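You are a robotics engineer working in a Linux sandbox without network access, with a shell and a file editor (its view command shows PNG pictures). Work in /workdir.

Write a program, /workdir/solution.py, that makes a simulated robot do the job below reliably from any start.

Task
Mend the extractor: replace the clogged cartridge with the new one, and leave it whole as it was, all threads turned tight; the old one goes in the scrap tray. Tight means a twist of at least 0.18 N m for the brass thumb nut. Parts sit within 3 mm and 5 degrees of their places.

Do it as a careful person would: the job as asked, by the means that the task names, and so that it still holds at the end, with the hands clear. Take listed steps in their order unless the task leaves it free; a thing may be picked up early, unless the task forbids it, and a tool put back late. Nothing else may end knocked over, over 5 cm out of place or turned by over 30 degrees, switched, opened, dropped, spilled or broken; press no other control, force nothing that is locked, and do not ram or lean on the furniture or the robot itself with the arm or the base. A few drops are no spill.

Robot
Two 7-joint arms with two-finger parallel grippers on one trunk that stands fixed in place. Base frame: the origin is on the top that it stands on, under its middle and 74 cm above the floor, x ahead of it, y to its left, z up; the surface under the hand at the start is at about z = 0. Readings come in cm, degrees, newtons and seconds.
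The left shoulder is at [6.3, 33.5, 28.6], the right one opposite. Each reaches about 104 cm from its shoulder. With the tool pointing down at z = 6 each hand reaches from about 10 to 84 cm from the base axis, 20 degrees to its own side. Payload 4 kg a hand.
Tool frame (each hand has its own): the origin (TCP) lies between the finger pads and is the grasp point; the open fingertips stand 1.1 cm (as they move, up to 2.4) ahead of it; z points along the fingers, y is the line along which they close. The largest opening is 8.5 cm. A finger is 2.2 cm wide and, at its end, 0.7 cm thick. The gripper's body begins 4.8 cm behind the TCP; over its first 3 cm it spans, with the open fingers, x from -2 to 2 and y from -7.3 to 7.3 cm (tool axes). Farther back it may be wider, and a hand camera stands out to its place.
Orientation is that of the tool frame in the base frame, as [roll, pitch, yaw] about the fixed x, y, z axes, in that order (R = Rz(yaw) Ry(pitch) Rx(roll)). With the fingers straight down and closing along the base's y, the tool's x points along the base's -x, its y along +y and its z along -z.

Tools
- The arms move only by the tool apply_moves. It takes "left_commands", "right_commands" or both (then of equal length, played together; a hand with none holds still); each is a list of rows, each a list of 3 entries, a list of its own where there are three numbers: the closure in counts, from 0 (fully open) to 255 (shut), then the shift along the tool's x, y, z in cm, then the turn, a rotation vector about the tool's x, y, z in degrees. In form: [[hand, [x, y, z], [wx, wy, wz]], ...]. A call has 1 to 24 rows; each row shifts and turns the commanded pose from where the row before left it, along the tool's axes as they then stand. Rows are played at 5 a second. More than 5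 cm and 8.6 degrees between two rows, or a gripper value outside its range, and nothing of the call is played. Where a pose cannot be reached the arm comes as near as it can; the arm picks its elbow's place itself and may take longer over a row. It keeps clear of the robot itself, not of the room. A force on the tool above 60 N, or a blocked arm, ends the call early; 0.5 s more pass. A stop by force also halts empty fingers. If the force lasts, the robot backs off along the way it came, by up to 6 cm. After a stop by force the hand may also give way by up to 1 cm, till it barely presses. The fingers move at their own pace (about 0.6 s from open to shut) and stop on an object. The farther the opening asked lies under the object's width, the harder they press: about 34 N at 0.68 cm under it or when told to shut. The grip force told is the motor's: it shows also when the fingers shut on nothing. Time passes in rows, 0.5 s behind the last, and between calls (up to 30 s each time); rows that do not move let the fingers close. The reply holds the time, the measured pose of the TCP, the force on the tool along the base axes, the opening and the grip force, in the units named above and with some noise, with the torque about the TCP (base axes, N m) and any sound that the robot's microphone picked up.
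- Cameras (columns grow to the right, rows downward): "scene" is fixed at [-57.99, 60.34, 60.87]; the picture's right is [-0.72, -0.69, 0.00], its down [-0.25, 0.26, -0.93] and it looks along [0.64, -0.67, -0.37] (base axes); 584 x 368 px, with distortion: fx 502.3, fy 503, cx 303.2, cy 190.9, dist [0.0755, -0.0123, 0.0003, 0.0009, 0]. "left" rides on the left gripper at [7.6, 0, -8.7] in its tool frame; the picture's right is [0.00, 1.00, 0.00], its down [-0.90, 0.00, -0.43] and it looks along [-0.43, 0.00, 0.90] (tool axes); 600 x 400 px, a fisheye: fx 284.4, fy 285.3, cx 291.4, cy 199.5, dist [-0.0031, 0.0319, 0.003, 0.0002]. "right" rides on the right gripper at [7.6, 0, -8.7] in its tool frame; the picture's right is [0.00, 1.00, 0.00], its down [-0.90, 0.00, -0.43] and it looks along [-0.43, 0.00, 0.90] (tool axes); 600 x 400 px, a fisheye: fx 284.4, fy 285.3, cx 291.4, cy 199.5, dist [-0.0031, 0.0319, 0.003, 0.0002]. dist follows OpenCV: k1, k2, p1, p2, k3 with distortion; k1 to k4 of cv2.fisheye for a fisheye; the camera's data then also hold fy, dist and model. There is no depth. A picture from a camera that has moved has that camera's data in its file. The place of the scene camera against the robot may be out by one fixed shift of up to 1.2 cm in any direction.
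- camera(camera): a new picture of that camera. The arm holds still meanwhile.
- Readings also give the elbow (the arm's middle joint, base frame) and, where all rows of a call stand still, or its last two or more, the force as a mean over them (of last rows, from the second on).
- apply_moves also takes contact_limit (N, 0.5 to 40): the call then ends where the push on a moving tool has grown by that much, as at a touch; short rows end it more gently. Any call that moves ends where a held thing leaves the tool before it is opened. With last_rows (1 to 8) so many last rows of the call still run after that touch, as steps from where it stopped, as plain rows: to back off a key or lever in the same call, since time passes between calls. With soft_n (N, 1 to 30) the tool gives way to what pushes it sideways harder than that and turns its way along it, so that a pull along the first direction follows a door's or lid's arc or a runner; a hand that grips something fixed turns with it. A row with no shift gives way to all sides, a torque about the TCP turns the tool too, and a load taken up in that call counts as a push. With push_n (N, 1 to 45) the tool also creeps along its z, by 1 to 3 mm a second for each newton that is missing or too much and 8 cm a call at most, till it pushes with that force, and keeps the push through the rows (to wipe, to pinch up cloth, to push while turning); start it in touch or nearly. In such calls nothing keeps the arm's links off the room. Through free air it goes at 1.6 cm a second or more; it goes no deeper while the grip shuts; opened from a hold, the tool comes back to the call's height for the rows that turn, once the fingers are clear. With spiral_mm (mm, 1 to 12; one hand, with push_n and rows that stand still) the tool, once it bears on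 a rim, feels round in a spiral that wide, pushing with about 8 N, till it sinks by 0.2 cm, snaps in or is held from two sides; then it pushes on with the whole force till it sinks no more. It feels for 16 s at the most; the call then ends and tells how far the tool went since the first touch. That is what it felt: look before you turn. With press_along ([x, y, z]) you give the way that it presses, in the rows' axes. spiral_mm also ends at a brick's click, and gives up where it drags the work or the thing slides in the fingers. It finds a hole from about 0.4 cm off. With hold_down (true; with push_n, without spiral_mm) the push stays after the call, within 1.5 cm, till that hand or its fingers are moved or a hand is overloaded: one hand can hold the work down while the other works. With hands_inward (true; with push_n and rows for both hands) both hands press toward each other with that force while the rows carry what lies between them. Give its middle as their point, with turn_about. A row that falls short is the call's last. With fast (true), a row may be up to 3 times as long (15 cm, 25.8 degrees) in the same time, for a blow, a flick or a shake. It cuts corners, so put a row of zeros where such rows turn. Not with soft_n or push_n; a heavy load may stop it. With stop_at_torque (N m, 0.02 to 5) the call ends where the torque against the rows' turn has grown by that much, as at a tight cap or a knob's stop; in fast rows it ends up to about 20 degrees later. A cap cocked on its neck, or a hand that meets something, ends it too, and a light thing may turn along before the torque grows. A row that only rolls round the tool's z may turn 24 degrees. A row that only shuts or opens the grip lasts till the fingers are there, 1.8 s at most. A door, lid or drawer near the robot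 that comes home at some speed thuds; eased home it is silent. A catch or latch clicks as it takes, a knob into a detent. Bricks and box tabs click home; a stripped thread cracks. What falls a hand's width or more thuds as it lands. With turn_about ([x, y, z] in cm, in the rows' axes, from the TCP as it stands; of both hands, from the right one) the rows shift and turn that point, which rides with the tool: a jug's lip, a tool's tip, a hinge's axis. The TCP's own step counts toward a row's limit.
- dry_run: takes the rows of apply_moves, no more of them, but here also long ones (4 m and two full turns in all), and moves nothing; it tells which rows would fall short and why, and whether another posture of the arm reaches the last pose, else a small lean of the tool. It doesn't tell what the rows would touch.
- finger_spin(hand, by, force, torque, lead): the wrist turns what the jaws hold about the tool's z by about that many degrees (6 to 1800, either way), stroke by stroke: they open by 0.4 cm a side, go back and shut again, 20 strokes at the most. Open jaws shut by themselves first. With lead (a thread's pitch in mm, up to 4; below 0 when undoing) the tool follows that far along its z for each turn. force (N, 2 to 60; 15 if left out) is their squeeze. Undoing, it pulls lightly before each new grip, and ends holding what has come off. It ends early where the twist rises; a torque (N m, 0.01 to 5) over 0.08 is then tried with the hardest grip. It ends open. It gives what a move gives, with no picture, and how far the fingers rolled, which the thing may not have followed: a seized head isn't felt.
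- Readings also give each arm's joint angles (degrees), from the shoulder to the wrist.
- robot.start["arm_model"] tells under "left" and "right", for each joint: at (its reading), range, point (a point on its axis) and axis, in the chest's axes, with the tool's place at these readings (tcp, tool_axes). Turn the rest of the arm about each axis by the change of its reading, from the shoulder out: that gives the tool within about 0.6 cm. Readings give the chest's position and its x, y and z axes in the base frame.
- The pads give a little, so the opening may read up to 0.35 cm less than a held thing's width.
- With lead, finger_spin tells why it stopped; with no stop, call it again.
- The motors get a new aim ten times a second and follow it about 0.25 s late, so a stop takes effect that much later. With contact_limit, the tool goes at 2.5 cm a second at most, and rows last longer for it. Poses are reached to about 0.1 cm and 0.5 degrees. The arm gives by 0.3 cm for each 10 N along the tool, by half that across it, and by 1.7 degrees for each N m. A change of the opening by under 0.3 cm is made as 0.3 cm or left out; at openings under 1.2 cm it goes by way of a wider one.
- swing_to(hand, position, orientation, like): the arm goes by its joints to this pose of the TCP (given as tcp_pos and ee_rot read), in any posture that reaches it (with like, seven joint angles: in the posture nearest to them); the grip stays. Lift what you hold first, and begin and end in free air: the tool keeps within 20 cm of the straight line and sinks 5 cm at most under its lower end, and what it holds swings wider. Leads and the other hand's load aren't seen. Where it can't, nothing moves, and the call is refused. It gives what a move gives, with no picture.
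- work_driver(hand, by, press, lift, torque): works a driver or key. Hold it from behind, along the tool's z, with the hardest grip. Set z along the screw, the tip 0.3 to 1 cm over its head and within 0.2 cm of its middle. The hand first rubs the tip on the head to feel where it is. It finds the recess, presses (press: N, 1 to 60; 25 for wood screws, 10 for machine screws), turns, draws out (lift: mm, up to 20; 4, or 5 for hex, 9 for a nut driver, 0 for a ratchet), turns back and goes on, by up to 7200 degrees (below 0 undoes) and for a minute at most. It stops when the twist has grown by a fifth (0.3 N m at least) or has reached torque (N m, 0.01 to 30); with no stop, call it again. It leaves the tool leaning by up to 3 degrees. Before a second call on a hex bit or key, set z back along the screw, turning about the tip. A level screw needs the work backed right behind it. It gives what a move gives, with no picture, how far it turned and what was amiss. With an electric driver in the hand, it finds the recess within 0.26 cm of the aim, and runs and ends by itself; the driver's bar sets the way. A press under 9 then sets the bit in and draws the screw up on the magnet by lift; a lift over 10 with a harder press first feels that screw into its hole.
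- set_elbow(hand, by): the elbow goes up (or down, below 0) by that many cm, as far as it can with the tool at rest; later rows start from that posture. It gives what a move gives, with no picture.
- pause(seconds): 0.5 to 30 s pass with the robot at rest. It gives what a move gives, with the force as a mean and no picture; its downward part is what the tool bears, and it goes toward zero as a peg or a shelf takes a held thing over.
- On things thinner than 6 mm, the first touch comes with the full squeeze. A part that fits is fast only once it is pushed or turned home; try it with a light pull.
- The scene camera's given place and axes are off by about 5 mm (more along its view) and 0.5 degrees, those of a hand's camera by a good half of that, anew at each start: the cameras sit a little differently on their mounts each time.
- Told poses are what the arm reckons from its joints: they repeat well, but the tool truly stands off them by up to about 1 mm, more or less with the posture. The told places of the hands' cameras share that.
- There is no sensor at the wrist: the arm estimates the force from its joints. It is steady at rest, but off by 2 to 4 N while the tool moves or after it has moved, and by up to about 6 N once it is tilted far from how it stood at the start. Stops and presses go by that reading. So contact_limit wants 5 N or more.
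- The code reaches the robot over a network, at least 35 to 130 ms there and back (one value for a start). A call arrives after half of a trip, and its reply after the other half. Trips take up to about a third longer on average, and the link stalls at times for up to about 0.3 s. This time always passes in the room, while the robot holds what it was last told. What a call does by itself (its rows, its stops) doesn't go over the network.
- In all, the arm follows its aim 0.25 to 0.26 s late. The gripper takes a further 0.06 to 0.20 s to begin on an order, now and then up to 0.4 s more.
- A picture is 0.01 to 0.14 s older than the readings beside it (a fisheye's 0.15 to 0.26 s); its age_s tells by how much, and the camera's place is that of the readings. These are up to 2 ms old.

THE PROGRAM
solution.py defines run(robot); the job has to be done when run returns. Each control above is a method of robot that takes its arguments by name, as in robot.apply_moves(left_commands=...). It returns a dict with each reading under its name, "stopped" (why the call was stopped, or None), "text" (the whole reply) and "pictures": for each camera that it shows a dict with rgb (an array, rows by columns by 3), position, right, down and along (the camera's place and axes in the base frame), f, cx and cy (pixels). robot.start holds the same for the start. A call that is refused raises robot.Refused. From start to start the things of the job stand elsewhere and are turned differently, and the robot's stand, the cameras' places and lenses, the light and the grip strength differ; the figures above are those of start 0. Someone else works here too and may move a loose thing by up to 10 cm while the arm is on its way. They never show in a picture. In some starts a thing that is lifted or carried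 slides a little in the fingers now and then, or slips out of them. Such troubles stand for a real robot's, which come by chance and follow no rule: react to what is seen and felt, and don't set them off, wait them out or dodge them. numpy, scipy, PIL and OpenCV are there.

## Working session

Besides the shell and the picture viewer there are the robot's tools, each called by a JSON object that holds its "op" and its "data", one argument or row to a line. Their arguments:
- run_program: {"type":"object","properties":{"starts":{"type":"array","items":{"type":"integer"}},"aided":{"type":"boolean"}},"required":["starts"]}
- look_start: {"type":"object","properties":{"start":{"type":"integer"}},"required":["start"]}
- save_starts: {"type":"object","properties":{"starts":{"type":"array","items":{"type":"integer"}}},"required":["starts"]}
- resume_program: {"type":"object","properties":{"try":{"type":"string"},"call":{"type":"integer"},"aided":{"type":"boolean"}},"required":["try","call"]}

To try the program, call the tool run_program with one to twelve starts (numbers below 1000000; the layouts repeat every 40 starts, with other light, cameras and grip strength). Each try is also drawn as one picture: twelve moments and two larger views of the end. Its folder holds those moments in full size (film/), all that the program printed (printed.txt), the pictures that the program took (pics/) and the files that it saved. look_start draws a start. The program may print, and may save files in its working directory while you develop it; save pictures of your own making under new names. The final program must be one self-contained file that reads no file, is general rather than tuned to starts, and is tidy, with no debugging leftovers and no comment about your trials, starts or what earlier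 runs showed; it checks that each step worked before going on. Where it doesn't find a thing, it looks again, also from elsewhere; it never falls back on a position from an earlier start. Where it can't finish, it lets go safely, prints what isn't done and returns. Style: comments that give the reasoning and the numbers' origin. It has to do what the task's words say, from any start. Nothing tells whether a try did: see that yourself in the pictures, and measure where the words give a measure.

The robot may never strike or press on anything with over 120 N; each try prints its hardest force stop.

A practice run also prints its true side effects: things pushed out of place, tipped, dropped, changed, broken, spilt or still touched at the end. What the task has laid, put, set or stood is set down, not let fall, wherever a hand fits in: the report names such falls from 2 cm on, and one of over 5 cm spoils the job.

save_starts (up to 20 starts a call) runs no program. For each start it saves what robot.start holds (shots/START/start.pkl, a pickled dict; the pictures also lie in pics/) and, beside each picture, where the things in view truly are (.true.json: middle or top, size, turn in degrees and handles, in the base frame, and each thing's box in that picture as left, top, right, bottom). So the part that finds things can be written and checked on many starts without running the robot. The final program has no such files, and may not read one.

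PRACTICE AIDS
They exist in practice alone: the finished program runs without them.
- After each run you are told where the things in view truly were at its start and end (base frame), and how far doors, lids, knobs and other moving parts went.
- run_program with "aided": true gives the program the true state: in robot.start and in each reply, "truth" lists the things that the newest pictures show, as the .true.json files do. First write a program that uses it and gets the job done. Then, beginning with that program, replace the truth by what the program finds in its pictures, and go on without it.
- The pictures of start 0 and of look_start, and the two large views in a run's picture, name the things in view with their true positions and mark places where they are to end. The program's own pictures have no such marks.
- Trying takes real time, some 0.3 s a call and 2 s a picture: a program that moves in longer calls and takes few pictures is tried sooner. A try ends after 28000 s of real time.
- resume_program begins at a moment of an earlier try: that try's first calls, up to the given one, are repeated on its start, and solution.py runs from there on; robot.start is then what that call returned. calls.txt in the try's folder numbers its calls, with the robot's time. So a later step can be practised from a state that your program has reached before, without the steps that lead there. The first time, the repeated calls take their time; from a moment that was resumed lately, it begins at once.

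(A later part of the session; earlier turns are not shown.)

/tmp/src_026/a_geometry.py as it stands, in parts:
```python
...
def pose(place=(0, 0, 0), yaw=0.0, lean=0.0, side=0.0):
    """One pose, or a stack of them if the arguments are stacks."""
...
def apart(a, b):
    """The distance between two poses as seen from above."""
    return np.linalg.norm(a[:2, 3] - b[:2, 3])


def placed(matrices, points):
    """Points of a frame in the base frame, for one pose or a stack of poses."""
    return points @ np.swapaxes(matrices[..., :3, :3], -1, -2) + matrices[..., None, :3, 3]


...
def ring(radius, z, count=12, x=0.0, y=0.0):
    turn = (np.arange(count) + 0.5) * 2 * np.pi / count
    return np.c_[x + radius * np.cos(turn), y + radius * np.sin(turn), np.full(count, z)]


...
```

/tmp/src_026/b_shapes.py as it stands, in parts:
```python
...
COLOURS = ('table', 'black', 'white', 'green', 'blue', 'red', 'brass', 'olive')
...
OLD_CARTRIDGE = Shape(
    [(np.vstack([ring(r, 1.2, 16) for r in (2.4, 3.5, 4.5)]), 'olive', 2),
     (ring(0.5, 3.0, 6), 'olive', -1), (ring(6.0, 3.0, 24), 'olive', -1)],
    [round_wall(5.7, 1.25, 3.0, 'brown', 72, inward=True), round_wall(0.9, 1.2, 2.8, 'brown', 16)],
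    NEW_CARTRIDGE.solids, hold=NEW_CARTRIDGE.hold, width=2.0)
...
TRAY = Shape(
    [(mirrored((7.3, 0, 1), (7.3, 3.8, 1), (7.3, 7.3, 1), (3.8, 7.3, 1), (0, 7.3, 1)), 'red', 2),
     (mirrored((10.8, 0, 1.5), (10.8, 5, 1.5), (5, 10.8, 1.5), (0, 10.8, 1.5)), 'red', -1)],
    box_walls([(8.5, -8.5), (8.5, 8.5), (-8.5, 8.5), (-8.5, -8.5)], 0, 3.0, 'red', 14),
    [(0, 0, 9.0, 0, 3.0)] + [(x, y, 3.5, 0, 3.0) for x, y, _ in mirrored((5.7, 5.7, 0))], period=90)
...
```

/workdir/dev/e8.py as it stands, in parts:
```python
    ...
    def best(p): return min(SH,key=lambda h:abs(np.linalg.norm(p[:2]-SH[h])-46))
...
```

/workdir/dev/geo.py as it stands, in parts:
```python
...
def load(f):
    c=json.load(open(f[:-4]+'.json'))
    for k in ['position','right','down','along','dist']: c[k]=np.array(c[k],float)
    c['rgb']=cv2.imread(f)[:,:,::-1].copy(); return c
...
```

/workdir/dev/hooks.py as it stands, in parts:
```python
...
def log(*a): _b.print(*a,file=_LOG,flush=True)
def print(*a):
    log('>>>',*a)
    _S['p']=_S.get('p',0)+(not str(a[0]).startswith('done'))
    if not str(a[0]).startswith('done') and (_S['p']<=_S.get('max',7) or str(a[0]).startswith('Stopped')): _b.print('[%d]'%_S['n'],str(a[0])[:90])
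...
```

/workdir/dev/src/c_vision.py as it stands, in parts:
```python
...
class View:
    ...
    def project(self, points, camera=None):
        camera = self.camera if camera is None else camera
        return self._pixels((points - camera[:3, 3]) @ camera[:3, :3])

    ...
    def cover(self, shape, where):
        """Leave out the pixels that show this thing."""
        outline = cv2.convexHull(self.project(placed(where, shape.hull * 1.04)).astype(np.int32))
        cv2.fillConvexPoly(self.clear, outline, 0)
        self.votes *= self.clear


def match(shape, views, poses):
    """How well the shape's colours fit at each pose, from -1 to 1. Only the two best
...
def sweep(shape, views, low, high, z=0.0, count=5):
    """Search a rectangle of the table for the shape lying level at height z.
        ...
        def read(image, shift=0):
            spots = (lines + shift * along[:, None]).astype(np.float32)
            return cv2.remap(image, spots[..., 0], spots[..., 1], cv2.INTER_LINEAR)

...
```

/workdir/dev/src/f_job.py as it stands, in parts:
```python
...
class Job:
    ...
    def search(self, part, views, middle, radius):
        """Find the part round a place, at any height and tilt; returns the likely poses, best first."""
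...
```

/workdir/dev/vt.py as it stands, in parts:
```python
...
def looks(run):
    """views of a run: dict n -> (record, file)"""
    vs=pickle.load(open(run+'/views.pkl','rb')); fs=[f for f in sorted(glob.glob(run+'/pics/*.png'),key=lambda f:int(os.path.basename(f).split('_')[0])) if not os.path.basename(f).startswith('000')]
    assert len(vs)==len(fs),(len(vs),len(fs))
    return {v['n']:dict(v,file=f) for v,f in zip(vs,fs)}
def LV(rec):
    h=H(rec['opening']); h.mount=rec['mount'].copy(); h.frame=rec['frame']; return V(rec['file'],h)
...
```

```bash
cd /workdir && ls runs/028_start28 runs/028_start28/film | head -30; cat dev/maps.py; cat dev/mont.py; python3 - <<'EOF'
import pickle,glob,numpy as np,re
for d in sorted(glob.glob('runs/02[478]_start*')):
    b=pickle.load(open(d+'/bare.pkl','rb')); ys=np.arange(-100,100,.5); n=b.sum(0)
    E=re.search(r'WHOLE_EXTRACTOR \w+ \[\s*(\S+)\s+(\S+)',open(d+'/log.txt').read())
    print(d,E.groups(),ys[n>0][[0,-1]],ys[n>40][[0,-1]])
EOF
grep -h "= load .* nut" runs/02[48]*/log.txt | sed 's/.*G \[ *//' | awk '{printf "%.1f\n",$1}' | sort -n | uniq -c
```

```text
runs/028_start28:
bare.pkl
calls.txt
film
film.png
log.txt
map.png
pics
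printed.txt
solution.py
views.pkl

runs/028_start28/film:
00_0s.png
01_40s.png
02_74s.png
03_120s.png
04_170s.png
05_240s.png
06_298s.png
07_417s.png
08_580s.png
09_714s.png
10_840s.png
11_958s.png
import glob,pickle,os
exec(''.join(open(f).read() for f in sorted(glob.glob('dev/src/[a-e]_*.py'))))
import json,sys; sys.path.insert(0,'dev'); from lay2 import things
exec(open('dev/vt.py').read().split("from mont")[1].split('\n',1)[1])
tiles=[]
for run in sys.argv[1:]:
    s=int(run.split('start')[1])
    L=looks(run); ns=list(L); vs=[LV(L[n]) for n in ns if L[n]['caller']=='survey']
    P=L[ns[len(vs)]]['poses']
    class HH: 
        def __init__(s,y): s.shoulder=np.array([6.3,y,28.6])
    T=Table(vs,[(WHOLE_EXTRACTOR,P['extractor']),(NEW_CARTRIDGE,P['new cartridge']),(TRAY,P['scrap tray'])],[HH(33.5),HH(-33.5)])
    im=np.dstack([T.tall*9,T.bare*120,T.tall*0]).astype(np.uint8)[::-1,::-1].copy()
    for t in things(s):
        c=np.array(t['centre'][:2]); a=np.radians(t['yaw']); R=np.array([[np.cos(a),-np.sin(a)],[np.sin(a),np.cos(a)]]); h=np.array(t['size'][:2])/2
        Q=lambda x,y:(int((100-y)*2),int((90-x)*2))
        cv2.polylines(im,[np.array([Q(*(c+R@(h*k))) for k in ((1,1),(1,-1),(-1,-1),(-1,1))])],True,(0,0,255),1)
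    cv2.putText(im,str(s),(4,14),0,.5,(255,255,255)); tiles.append(im)
tiles+=[tiles[0]*0]*(-len(tiles)%4)
cv2.imwrite('/tmp/o.png',np.vstack([np.hstack(tiles[i:i+4]) for i in range(0,len(tiles),4)]))
import sys,cv2,numpy as np
def mont(ims,cols,out,scale=1.0,labels=None):
    h=max(i.shape[0] for i in ims); w=max(i.shape[1] for i in ims)
    rows=(len(ims)+cols-1)//cols
    M=np.zeros((rows*h,cols*w,3),np.uint8)
    for k,i in enumerate(ims):
        i=i.copy()
        if labels: cv2.putText(i,str(labels[k]),(5,22),0,0.7,(0,255,255),2)
        M[k//cols*h:k//cols*h+i.shape[0],k%cols*w:k%cols*w+i.shape[1]]=i
    M=cv2.resize(M,None,fx=scale,fy=scale,interpolation=cv2.INTER_AREA if scale<1 else cv2.INTER_CUBIC)
    cv2.imwrite(out,M)
if __name__=='__main__':
    out,cols,scale=sys.argv[1],int(sys.argv[2]),float(sys.argv[3])
    fs=sys.argv[4:]
    mont([cv2.imread(f) for f in fs],cols,out,scale,[f.split('/')[1][:12]+' '+f.split('/')[-1][:-4] for f in fs])
runs/024_start11 ('20.2', '15.04') [-61.   94.5] [-59.5  94. ]
runs/024_start15 ('30.41', '14.86') [-57.5  94.5] [-55.5  94. ]
runs/024_start22 ('25.16', '4.82') [-65.5  95. ] [-65.   83.5]
runs/024_start29 ('30.13', '-24.5') [-94.5  99.5] [-94.  54.]
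runs/024_start3 ('25.', '10.39') [-60.5  89.5] [-59.5  89. ]
runs/024_start33 ('35.4', '-30.1') [-100.    99.5] [-100.   50.]
runs/024_start35 ('25.03', '4.94') [-66.   83.5] [-64.5  82.5]
runs/024_start38 ('19.99', '-15.18') [-85.  64.] [-85.  64.]
runs/024_start7 ('10.46', '14.76') [-100.   85.] [-63.5  85. ]
runs/024_start8 ('30.27', '-25.29') [-97.   99.5] [-94.  55.]
runs/027_start13 ('34.94', '-30.07') [-100.    99.5] [-100.    49.5]
runs/027_start19 ('24.73', '20.01') [-56.5  99.5] [-52.5  99.5]
runs/027_start24 ('35.39', '-30.36') [-100.    99.5] [-100.   50.]
runs/027_start30 ('35.72', '-30.47') [-100.    99.5] [-100.    49.5]
runs/027_start37 ('35.44', '20.01') [-61.   99.5] [-52.5  99.5]
runs/027_start39 ('30.48', '-24.24') [-93.   99.5] [-92.5  54.5]
runs/027_start6 ('35.08', '20.04') [-55.   99.5] [-51.5  91. ]
runs/027_start8 ('30.29', '-25.32') [-94.5  99.5] [-94.  55.]
runs/028_start10 ('35.07', '-29.93') [-100.    95.5] [-100.    49.5]
runs/028_start14 ('35.42', '14.97') [-57.5  99.5] [-55.  93.]
runs/028_start16 ('30.43', '-25.11') [-94.   99.5] [-93.5  55. ]
runs/028_start18 ('29.97', '-25.1') [-94.5  99.5] [-94.5  54.5]
runs/028_start20 ('35.25', '20.14') [-58.   99.5] [-51.   99.5]
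runs/028_start21 ('30.89', '24.79') [-49.5  99.5] [-48.5  96. ]
runs/028_start23 ('25.32', '9.64') [-60.5  89. ] [-59.5  88.5]
runs/028_start27 ('35.01', '-30.22') [-100.    99.5] [-100.   81.]
runs/028_start28 ('25.55', '24.58') [-56.   99.5] [-49.5  99.5]
runs/028_start31 ('30.48', '-24.94') [-95.   99.5] [-95.   54.5]
runs/028_start32 ('30.37', '-25.25') [-94.5  99.5] [-94.5  54.5]
runs/028_start34 ('35.86', '-29.92') [-100.    99.5] [-100.    49.5]
      2 -1.0
      7 -0.2
     54 -0.1
     45 -0.0
     36 0.0
     21 0.1
      2 0.2
      2 0.4
      1 0.5
      2 0.6
      2 0.7
```

View /workdir/runs/028_start28/film.png

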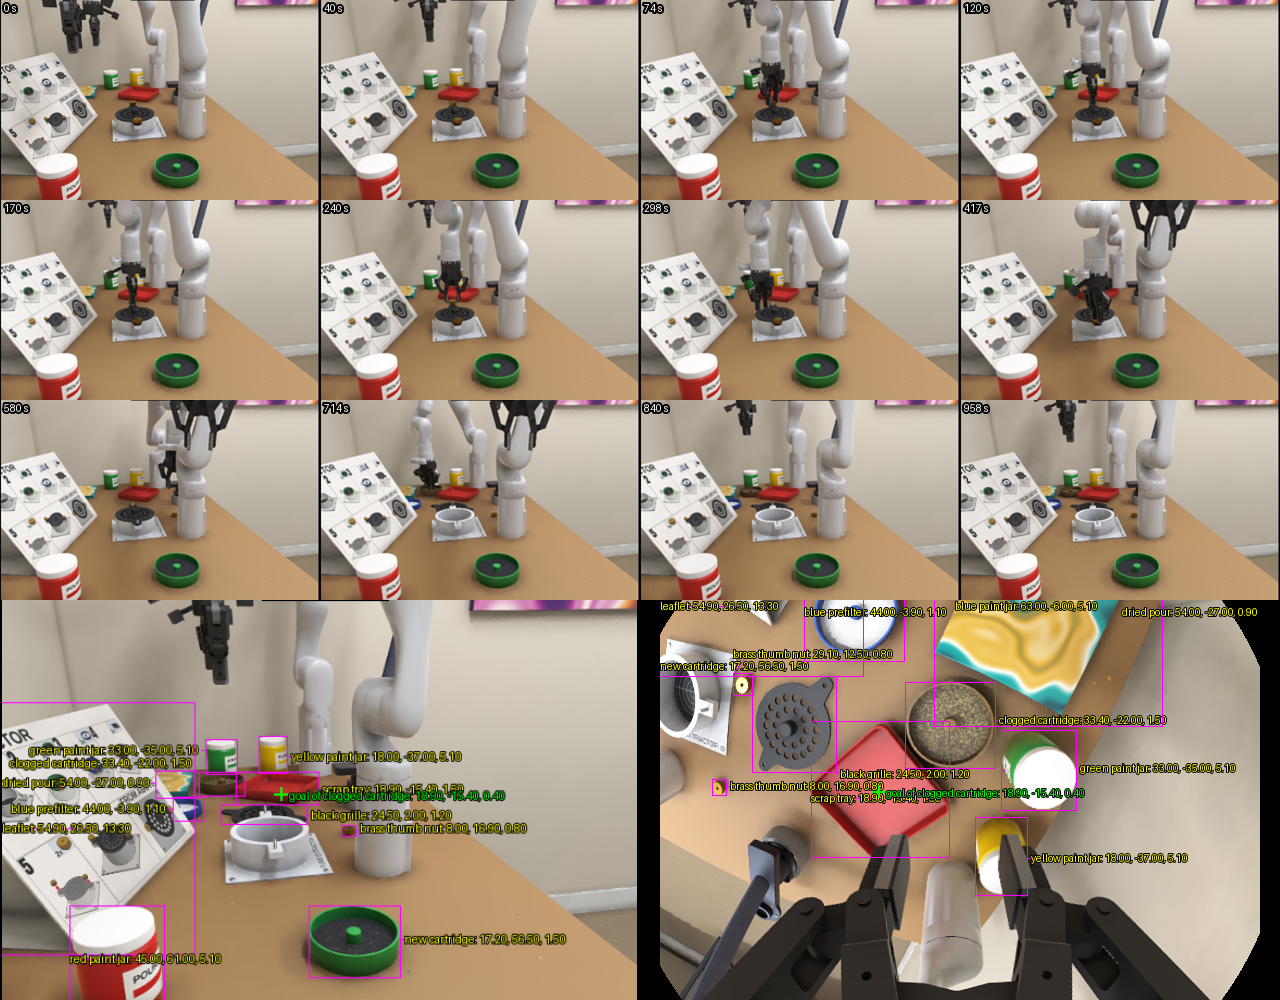

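```bash
cd /workdir && n=$(grep -n "^  413 LOOK" runs/028_start28/log.txt | head -1| cut -d: -f1); sed -n "$n,+22p" runs/028_start28/log.txt | cut -c1-190 | grep -v apply; python3 - <<'EOF'
import pickle,glob,numpy as np,re
for d in sorted(glob.glob('runs/02[478]_start*')):
    b=pickle.load(open(d+'/bare.pkl','rb')); ys=np.arange(-100,100,.5)
    E=float(re.search(r'WHOLE_EXTRACTOR \w+ \[\s*(\S+)\s+(\S+)',open(d+'/log.txt').read()).group(2))
    rows=b[b.sum(1)>60]
    print(d[5:],E,[np.round(np.percentile(np.where(rows,ys*o,0).max(1),[25,50,75])-o*E) for o in (-1,1)],len(rows)/2)
EOF
```

```text
  413 LOOK right
    fit OLD_CARTRIDGE track [ 25.16  24.83   6.41 -90.01  -0.75   0.07] share 0.83 moved [-0.01 -0.13 -0.11  0.04 -0.75  0.07] 
    climb OLD_CARTRIDGE track [ 24.91  24.23   5.92 -89.66 -10.84  -3.73] score 0.76
    fit OLD_CARTRIDGE track [ 25.01  24.46   6.18 -89.96  -5.17  -1.59] share 0.38 moved [ 0.1   0.23  0.26 -0.3   5.67  2.14] 
    fit OLD_CARTRIDGE track [ 25.16  24.82   6.4  -90.04  -0.8    0.03] share 0.78 moved [ 0.26  0.59  0.48 -0.39 10.04  3.76] 
   = load old cartridge G [   0.16   -0.05   -4.1  -161.66    6.38    2.73] P [ 25.16  24.83   6.41 -90.01  -0.75   0.07] TRUE [25.1, 25.1, 8.0] y-90.0 t0 ERR [ 0.06 -0.25 -0.09]
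# put_in_tray old cartridge
  419 LOOK right
    fit OLD_CARTRIDGE track [  18.61  -16.07    4.2  -108.48   -0.01   -0.26] share 0.86 moved [ 0.09  0.02 -0.02 -0.02  0.04 -0.13] 
   = load old cartridge G [   0.23   -0.1    -4.11 -161.68    6.42    2.6 ] P [  18.61  -16.07    4.2  -108.48   -0.01   -0.26] TRUE [18.6, -15.9, 5.9] y-109.0 t1 ERR [ 0.02 -0.17 -0.2 ]
    climb TRAY sweep [ 17.48 -16.36   0.    62.51   0.     0.  ] score 0.51
    climb TRAY sweep [ 18.58 -15.12   0.    55.15   0.     0.  ] score 0.45
    fit TRAY put_in_tray [ 17.48 -16.36   0.    62.51   0.     0.  ] share 0.00 moved [0. 0. 0. 0. 0. 0.] 
# put_aside old cartridge in the scrap tray
  423 LOOK right
024_start11 15.04 [array([70., 73., 75.]), array([63., 78., 79.])] 66.5
024_start15 14.86 [array([70., 70., 70.]), array([45., 71., 79.])] 79.0
024_start22 4.82 [array([69., 70., 70.]), array([70., 78., 79.])] 70.5
024_start29 -24.5 [array([56., 68., 70.]), array([70., 78., 78.])] 80.0
024_start3 10.39 [array([69., 70., 70.]), array([59., 78., 79.])] 74.0
024_start33 -30.1 [array([61., 70., 70.]), array([80., 80., 80.])] 61.0
024_start35 4.94 [array([68., 69., 69.]), array([70., 77., 78.])] 75.0
024_start38 -15.18 [array([66., 69., 70.]), array([71., 79., 79.])] 69.5
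024_start7 14.76 [array([69., 78., 79.]), array([61., 70., 70.])] 57.5
024_start8 -25.29 [array([56., 69., 69.]), array([79., 80., 80.])] 80.0
027_start13 -30.07 [array([58., 70., 70.]), array([ 80.,  80., 116.])] 66.0
027_start19 20.01 [array([70., 71., 73.]), array([42., 72., 79.])] 76.0
027_start24 -30.36 [array([58., 70., 70.]), array([80., 80., 80.])] 65.5
027_start30 -30.47 [array([58., 70., 70.]), array([78., 79., 98.])] 63.5
027_start37 20.01 [array([70., 72., 73.]), array([58., 77., 79.])] 67.0
027_start39 -24.24 [array([61., 68., 68.]), array([78., 79., 79.])] 64.5
027_start6 20.04 [array([70., 71., 72.]), array([66., 71., 79.])] 59.0
027_start8 -25.32 [array([56., 69., 69.]), array([80., 80., 80.])] 80.0
028_start10 -29.93 [array([58., 70., 70.]), array([79., 79., 79.])] 66.0
028_start14 14.97 [array([70., 70., 70.]), array([69., 78., 78.])] 64.0
028_start16 -25.11 [array([55., 68., 68.]), array([71., 79., 80.])] 78.5
028_start18 -25.1 [array([63., 69., 69.]), array([80., 80., 80.])] 64.0
028_start20 20.14 [array([70., 70., 72.]), array([59., 74., 79.])] 66.0
028_start21 24.79 [array([70., 70., 74.]), array([59., 71., 71.])] 64.0
028_start23 9.64 [array([69., 69., 69.]), array([65., 79., 79.])] 68.5
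028_start27 -30.22 [array([58., 70., 70.]), array([ 80.,  80., 113.])] 66.5
028_start28 24.58 [array([70., 74., 74.]), array([57., 70., 75.])] 69.0
028_start31 -24.94 [array([60., 70., 70.]), array([78., 79., 79.])] 66.0
028_start32 -25.25 [array([61., 69., 69.]), array([79., 79., 80.])] 64.5
028_start34 -29.92 [array([58., 70., 70.]), array([79., 79., 79.])] 66.0
```

```bash
cd /workdir && sed -n 20,60p dev/vt.py; cat > /tmp/t.py <<'EOF'
exec(open('dev/vt.py').read())
for run in sorted(glob.glob('runs/02[48]_start*')):
    L=looks(run)
    for n,r in L.items():
        if r['load']=='old cartridge' and r['caller']=='inspect_load':
            P=r['frame']@r['grasp']; tr=[t for t in r['truth'] if 'tray' in t['name'] and 'centre' in t]
            if not tr or np.linalg.norm(tr[0]['centre'][:2]-P[:2,3])>3: continue
            T=pose(np.r_[tr[0]['centre'][:2],0],tr[0]['yaw']); v=LV(r); v.cover(OLD_CARTRIDGE,P)
            s0=match(TRAY,[v],T[None])[0]; best=sweep(TRAY,[v],T[:2,3]-12,T[:2,3]+12,count=2)[0]
            offs=[match(TRAY,[v],pose(ring(d,0,16))@T) for d in (2,3,5,8)]
            print(run[5:],n,'true %.2f best %.2f (%.1f)'%(s0,best[1],apart(best[0],T)),[np.round(np.percentile(best[1]-o,[0,25,50]),2) for o in offs])
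EOF
python3 /tmp/t.py
```

```text
        if not shape.walls:
            for p in view.project(placed(T,shape.points)): cv2.circle(im,tuple(((p+.5)*scale).astype(int).tolist()),1,(255,0,255),-1)
            continue
        loc,px,ac,ok=find_edges(shape,view,T,reach,things); pr=view.project(placed(T,loc))
        for p,q,a,o in zip(pr,px,ac,ok):
            d=((q-p)*a).sum(); P=tuple(((p+.5)*scale).astype(int).tolist())
            cv2.circle(im,P,1,(0,255,0) if o and abs(d)<1 else (0,0,255),-1)
            if o: cv2.line(im,P,tuple(((p+.5+a*d*8)*scale).astype(int).tolist()),(255,0,255),1)
    return im
SH={'first nut':NUT,'second nut':NUT,'grille':GRILLE,'prefilter':PREFILTER,'old cartridge':OLD_CARTRIDGE,'new cartridge':NEW_CARTRIDGE,'scrap tray':TRAY}
def looks(run):
    """views of a run: dict n -> (record, file)"""
    vs=pickle.load(open(run+'/views.pkl','rb')); fs=[f for f in sorted(glob.glob(run+'/pics/*.png'),key=lambda f:int(os.path.basename(f).split('_')[0])) if not os.path.basename(f).startswith('000')]
    assert len(vs)==len(fs),(len(vs),len(fs))
    return {v['n']:dict(v,file=f) for v,f in zip(vs,fs)}
def LV(rec):
    h=H(rec['opening']); h.mount=rec['mount'].copy(); h.frame=rec['frame']; return V(rec['file'],h)
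def hid(rec,but=None):
    P=rec['poses']; return [(HOUSING,P['extractor'])]+[(SH[k],P[k]) for k in SH if k!=but and k!=rec['load'] and P[k] is not None]
024_start11 423 true 0.46 best 0.57 (0.7) [array([0.13, 0.16, 0.26]), array([0.17, 0.42, 0.46]), array([0.42, 0.49, 0.56]), array([0.35, 0.58, 0.65])]
024_start11 427 true 0.40 best 0.53 (0.6) [array([0.07, 0.15, 0.19]), array([0.27, 0.36, 0.44]), array([0.39, 0.41, 0.51]), array([0.29, 0.53, 0.61])]
024_start15 416 true 0.36 best 0.60 (0.9) [array([0.15, 0.28, 0.36]), array([0.31, 0.46, 0.49]), array([0.4 , 0.51, 0.58]), array([0.49, 0.61, 0.69])]
024_start15 420 true 0.43 best 0.60 (0.6) [array([0.13, 0.21, 0.34]), array([0.33, 0.46, 0.49]), array([0.4 , 0.47, 0.59]), array([0.46, 0.58, 0.68])]
024_start15 424 true 0.40 best 0.57 (0.2) [array([0.1 , 0.17, 0.21]), array([0.23, 0.39, 0.44]), array([0.38, 0.43, 0.51]), array([0.4 , 0.55, 0.63])]
024_start22 421 true 0.28 best 0.60 (0.9) [array([0.15, 0.19, 0.28]), array([0.33, 0.44, 0.54]), array([0.39, 0.42, 0.54]), array([0.36, 0.55, 0.65])]
024_start22 425 true 0.26 best 0.53 (1.7) [array([0.04, 0.2 , 0.29]), array([0.23, 0.41, 0.46]), array([0.31, 0.43, 0.49]), array([0.33, 0.49, 0.59])]
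024_start22 431 true 0.31 best 0.54 (1.6) [array([0.14, 0.19, 0.24]), array([0.29, 0.43, 0.48]), array([0.38, 0.46, 0.58]), array([0.42, 0.53, 0.58])]
024_start29 391 true 0.25 best 0.51 (1.0) [array([0.03, 0.16, 0.21]), array([0.27, 0.35, 0.43]), array([0.34, 0.4 , 0.53]), array([0.29, 0.48, 0.6 ])]
024_start3 413 true 0.32 best 0.54 (1.1) [array([0.14, 0.19, 0.25]), array([0.29, 0.41, 0.48]), array([0.4 , 0.44, 0.56]), array([0.32, 0.48, 0.56])]
024_start33 393 true 0.38 best 0.51 (1.0) [array([0.  , 0.11, 0.19]), array([0.19, 0.37, 0.4 ]), array([0.31, 0.38, 0.45]), array([0.4 , 0.49, 0.59])]
024_start33 397 true 0.42 best 0.59 (0.8) [array([0.07, 0.19, 0.31]), array([0.25, 0.44, 0.48]), array([0.4 , 0.45, 0.54]), array([0.43, 0.59, 0.66])]
024_start35 444 true 0.48 best 0.61 (0.9) [array([0.11, 0.18, 0.33]), array([0.3 , 0.38, 0.46]), array([0.42, 0.47, 0.56]), array([0.38, 0.61, 0.71])]
024_start35 449 true 0.43 best 0.55 (0.8) [array([0.14, 0.18, 0.29]), array([0.29, 0.41, 0.46]), array([0.41, 0.44, 0.57]), array([0.33, 0.52, 0.66])]
024_start35 454 true 0.48 best 0.57 (1.3) [array([0.05, 0.16, 0.28]), array([0.28, 0.36, 0.4 ]), array([0.41, 0.47, 0.53]), array([0.3 , 0.57, 0.65])]
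024_start38 430 true 0.29 best 0.51 (1.5) [array([0.08, 0.12, 0.23]), array([0.24, 0.39, 0.44]), array([0.33, 0.4 , 0.51]), array([0.35, 0.49, 0.58])]
024_start38 434 true 0.25 best 0.53 (0.8) [array([0.04, 0.2 , 0.32]), array([0.31, 0.39, 0.43]), array([0.31, 0.43, 0.49]), array([0.39, 0.49, 0.56])]
024_start38 438 true 0.29 best 0.54 (0.8) [array([0.06, 0.17, 0.31]), array([0.28, 0.43, 0.49]), array([0.33, 0.44, 0.55]), array([0.38, 0.49, 0.59])]
024_start38 442 true 0.31 best 0.52 (0.6) [array([0.04, 0.16, 0.28]), array([0.25, 0.39, 0.42]), array([0.33, 0.42, 0.48]), array([0.43, 0.47, 0.58])]
024_start7 420 true 0.48 best 0.56 (1.0) [array([0.05, 0.15, 0.27]), array([0.22, 0.33, 0.41]), array([0.37, 0.45, 0.54]), array([0.47, 0.55, 0.63])]
028_start10 396 true 0.53 best 0.59 (0.7) [array([0.08, 0.16, 0.26]), array([0.33, 0.41, 0.47]), array([0.35, 0.48, 0.61]), array([0.45, 0.6 , 0.73])]
028_start10 400 true 0.53 best 0.59 (0.2) [array([0.03, 0.15, 0.27]), array([0.33, 0.41, 0.49]), array([0.4 , 0.46, 0.65]), array([0.42, 0.6 , 0.73])]
028_start14 399 true 0.37 best 0.60 (1.2) [array([0.08, 0.18, 0.26]), array([0.32, 0.42, 0.5 ]), array([0.43, 0.53, 0.6 ]), array([0.51, 0.61, 0.71])]
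028_start14 403 true 0.40 best 0.61 (0.7) [array([0.01, 0.14, 0.24]), array([0.31, 0.39, 0.47]), array([0.42, 0.49, 0.57]), array([0.49, 0.61, 0.71])]
028_start14 407 true 0.38 best 0.60 (1.0) [array([0.06, 0.2 , 0.26]), array([0.29, 0.41, 0.48]), array([0.44, 0.53, 0.62]), array([0.47, 0.6 , 0.72])]
028_start14 411 true 0.45 best 0.61 (1.0) [array([0.06, 0.13, 0.26]), array([0.25, 0.39, 0.47]), array([0.36, 0.5 , 0.56]), array([0.42, 0.62, 0.72])]
028_start16 392 true 0.37 best 0.57 (1.5) [array([0.11, 0.16, 0.26]), array([0.29, 0.36, 0.44]), array([0.35, 0.42, 0.53]), array([0.46, 0.56, 0.62])]
028_start18 387 true 0.50 best 0.57 (0.1) [array([0.04, 0.11, 0.26]), array([0.29, 0.36, 0.44]), array([0.37, 0.44, 0.59]), array([0.43, 0.56, 0.69])]
028_start20 398 true 0.46 best 0.60 (0.7) [array([0.07, 0.13, 0.26]), array([0.28, 0.39, 0.45]), array([0.39, 0.46, 0.56]), array([0.46, 0.57, 0.66])]
028_start21 403 true 0.39 best 0.47 (0.5) [array([0.01, 0.11, 0.18]), array([0.22, 0.37, 0.4 ]), array([0.26, 0.34, 0.43]), array([0.21, 0.47, 0.52])]
028_start23 419 true 0.44 best 0.56 (0.5) [array([0.11, 0.15, 0.32]), array([0.25, 0.44, 0.48]), array([0.36, 0.45, 0.58]), array([0.42, 0.55, 0.66])]
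028_start23 423 true 0.34 best 0.50 (0.7) [array([0.05, 0.08, 0.27]), array([0.22, 0.35, 0.43]), array([0.3 , 0.37, 0.55]), array([0.32, 0.51, 0.62])]
028_start23 427 true 0.29 best 0.56 (0.8) [array([0.03, 0.15, 0.28]), array([0.29, 0.39, 0.52]), array([0.35, 0.45, 0.53]), array([0.49, 0.56, 0.67])]
028_start23 431 true 0.41 best 0.56 (0.6) [array([0.06, 0.16, 0.35]), array([0.28, 0.42, 0.48]), array([0.36, 0.46, 0.59]), array([0.38, 0.59, 0.67])]
028_start27 392 true 0.50 best 0.60 (0.4) [array([0.08, 0.23, 0.32]), array([0.33, 0.45, 0.49]), array([0.4 , 0.5 , 0.59]), array([0.46, 0.63, 0.68])]
028_start27 396 true 0.50 best 0.59 (0.6) [array([0.08, 0.15, 0.22]), array([0.31, 0.45, 0.47]), array([0.38, 0.45, 0.56]), array([0.45, 0.53, 0.71])]
028_start28 419 true 0.36 best 0.54 (1.4) [array([-0.01,  0.11,  0.21]), array([0.11, 0.27, 0.36]), array([0.32, 0.4 , 0.48]), array([0.22, 0.58, 0.62])]
028_start31 398 true 0.44 best 0.57 (0.5) [array([0.07, 0.17, 0.27]), array([0.3 , 0.43, 0.5 ]), array([0.37, 0.46, 0.6 ]), array([0.42, 0.6 , 0.66])]
028_start31 402 true 0.38 best 0.60 (0.9) [array([0.09, 0.17, 0.28]), array([0.33, 0.4 , 0.48]), array([0.4 , 0.47, 0.67]), array([0.45, 0.61, 0.71])]
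028_start31 406 true 0.42 best 0.57 (1.5) [array([0.08, 0.14, 0.23]), array([0.29, 0.34, 0.49]), array([0.36, 0.42, 0.5 ]), array([0.45, 0.6 , 0.67])]
028_start31 410 true 0.50 best 0.57 (1.0) [array([0.07, 0.11, 0.24]), array([0.29, 0.35, 0.41]), array([0.36, 0.43, 0.52]), array([0.44, 0.57, 0.66])]
028_start32 400 true 0.51 best 0.58 (0.7) [array([0.11, 0.17, 0.3 ]), array([0.31, 0.44, 0.5 ]), array([0.39, 0.48, 0.63]), array([0.44, 0.58, 0.71])]
028_start34 385 true 0.40 best 0.55 (0.6) [array([0.02, 0.13, 0.19]), array([0.29, 0.37, 0.45]), array([0.3 , 0.41, 0.5 ]), array([0.42, 0.51, 0.58])]
```

```bash
cd /workdir && cat > /tmp/t.py <<'EOF'
exec(open('dev/vt.py').read())
RIM=np.vstack([w.points+(0,0,z) for w in TRAY.walls for z in (0,3)])
def outline(v,points):
    mask = np.zeros(v.clear.shape, np.uint8)
    return cv2.fillConvexPoly(mask, cv2.convexHull((16*v.project(points)).astype(np.int32)), 1, shift=4) > 0
def sc(v,T):
    red=v.votes[COLOURS.index('red')]; a=outline(v,placed(T,RIM)); b=outline(v,placed(T,RIM*(1.6,1.6,1)))
    return (red[a]>0).sum()/max((red[a]!=0).sum()+(red[b&~a]>0).sum(),1)
for run in sorted(glob.glob('runs/02[478]_start*')):
    L=looks(run)
    for n,r in L.items():
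        if r['load']=='old cartridge' and r['caller']=='inspect_load':
            P=r['frame']@r['grasp']; tr=[t for t in r['truth'] if 'tray' in t['name'] and 'centre' in t]
            if not tr or np.linalg.norm(tr[0]['centre'][:2]-P[:2,3])>3: continue
            T=pose(np.r_[tr[0]['centre'][:2],0],tr[0]['yaw']); v=LV(r); v.cover(OLD_CARTRIDGE,P)
            print(run[5:],n,'true %.2f'%sc(v,T),[np.round(np.percentile([sc(v,o) for o in pose(ring(d,0,16))@T],[0,50,100]),2) for d in (.5,2,3,6)]); break
EOF
python3 /tmp/t.py
```

```text
024_start11 423 true 0.91 [array([0.79, 0.82, 0.86]), array([0.43, 0.54, 0.66]), array([0.24, 0.42, 0.58]), array([0.  , 0.25, 0.46])]
024_start15 416 true 0.95 [array([0.77, 0.8 , 0.84]), array([0.26, 0.44, 0.56]), array([0.09, 0.34, 0.47]), array([0.  , 0.19, 0.34])]
024_start22 421 true 0.86 [array([0.73, 0.79, 0.82]), array([0.45, 0.53, 0.62]), array([0.28, 0.43, 0.56]), array([0.01, 0.24, 0.44])]
024_start29 391 true 0.92 [array([0.76, 0.81, 0.85]), array([0.39, 0.51, 0.63]), array([0.2 , 0.4 , 0.56]), array([0.01, 0.23, 0.46])]
024_start3 413 true 0.85 [array([0.7 , 0.74, 0.77]), array([0.35, 0.46, 0.54]), array([0.19, 0.36, 0.47]), array([0.01, 0.2 , 0.39])]
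024_start33 393 true 0.88 [array([0.75, 0.78, 0.83]), array([0.38, 0.5 , 0.63]), array([0.22, 0.38, 0.54]), array([0.  , 0.23, 0.42])]
024_start35 444 true 0.92 [array([0.82, 0.83, 0.85]), array([0.52, 0.61, 0.71]), array([0.37, 0.48, 0.66]), array([0.06, 0.3 , 0.56])]
024_start38 430 true 0.88 [array([0.75, 0.78, 0.8 ]), array([0.38, 0.5 , 0.6 ]), array([0.22, 0.37, 0.53]), array([0.  , 0.21, 0.43])]
024_start7 420 true 0.97 [array([0.86, 0.89, 0.92]), array([0.49, 0.6 , 0.74]), array([0.29, 0.47, 0.66]), array([0.01, 0.3 , 0.53])]
027_start13 654 true 0.93 [array([0.79, 0.83, 0.86]), array([0.45, 0.57, 0.65]), array([0.26, 0.46, 0.56]), array([0.01, 0.28, 0.45])]
027_start19 623 true 0.97 [array([0.85, 0.88, 0.93]), array([0.51, 0.59, 0.74]), array([0.3 , 0.46, 0.65]), array([0.01, 0.29, 0.48])]
027_start24 643 true 0.93 [array([0.73, 0.79, 0.88]), array([0.3 , 0.45, 0.58]), array([0.14, 0.34, 0.47]), array([0.  , 0.17, 0.32])]
027_start30 582 true 0.83 [array([0.65, 0.73, 0.79]), array([0.27, 0.42, 0.54]), array([0.13, 0.31, 0.44]), array([0.01, 0.16, 0.31])]
027_start37 516 true 0.92 [array([0.79, 0.81, 0.84]), array([0.46, 0.55, 0.62]), array([0.28, 0.45, 0.58]), array([0.04, 0.28, 0.48])]
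027_start39 670 true 0.92 [array([0.82, 0.86, 0.89]), array([0.55, 0.65, 0.75]), array([0.4 , 0.54, 0.7 ]), array([0.06, 0.35, 0.59])]
027_start6 675 true 0.96 [array([0.8 , 0.85, 0.89]), array([0.4 , 0.55, 0.62]), array([0.21, 0.43, 0.5 ]), array([0.03, 0.26, 0.39])]
027_start8 644 true 0.88 [array([0.74, 0.8 , 0.84]), array([0.37, 0.51, 0.63]), array([0.21, 0.42, 0.56]), array([0.01, 0.23, 0.46])]
028_start10 396 true 0.96 [array([0.83, 0.86, 0.91]), array([0.45, 0.57, 0.73]), array([0.25, 0.45, 0.66]), array([0.01, 0.27, 0.52])]
028_start14 399 true 0.90 [array([0.77, 0.82, 0.85]), array([0.4 , 0.56, 0.66]), array([0.24, 0.46, 0.58]), array([0.01, 0.26, 0.47])]
028_start16 392 true 0.89 [array([0.79, 0.83, 0.88]), array([0.48, 0.6 , 0.72]), array([0.31, 0.49, 0.66]), array([0.02, 0.28, 0.56])]
028_start18 387 true 0.93 [array([0.82, 0.85, 0.89]), array([0.47, 0.57, 0.69]), array([0.24, 0.42, 0.61]), array([0.  , 0.25, 0.49])]
028_start20 398 true 0.92 [array([0.81, 0.85, 0.88]), array([0.49, 0.58, 0.69]), array([0.28, 0.46, 0.61]), array([0.01, 0.26, 0.5 ])]
028_start21 403 true 0.88 [array([0.74, 0.79, 0.82]), array([0.37, 0.5 , 0.59]), array([0.2 , 0.39, 0.52]), array([0.01, 0.22, 0.42])]
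028_start23 419 true 0.94 [array([0.8 , 0.81, 0.86]), array([0.41, 0.54, 0.65]), array([0.21, 0.42, 0.57]), array([0.  , 0.26, 0.43])]
028_start27 392 true 0.93 [array([0.74, 0.82, 0.88]), array([0.28, 0.48, 0.62]), array([0.13, 0.36, 0.53]), array([0.01, 0.21, 0.39])]
028_start28 419 true 0.96 [array([0.85, 0.88, 0.92]), array([0.59, 0.64, 0.73]), array([0.42, 0.54, 0.72]), array([0.07, 0.37, 0.71])]
028_start31 398 true 0.92 [array([0.75, 0.81, 0.86]), array([0.31, 0.49, 0.63]), array([0.14, 0.37, 0.55]), array([0.  , 0.21, 0.43])]
028_start32 400 true 0.92 [array([0.78, 0.83, 0.89]), array([0.36, 0.51, 0.67]), array([0.18, 0.38, 0.59]), array([0.  , 0.22, 0.47])]
028_start34 385 true 0.91 [array([0.78, 0.83, 0.87]), array([0.43, 0.57, 0.7 ]), array([0.26, 0.45, 0.64]), array([0.01, 0.27, 0.54])]
```

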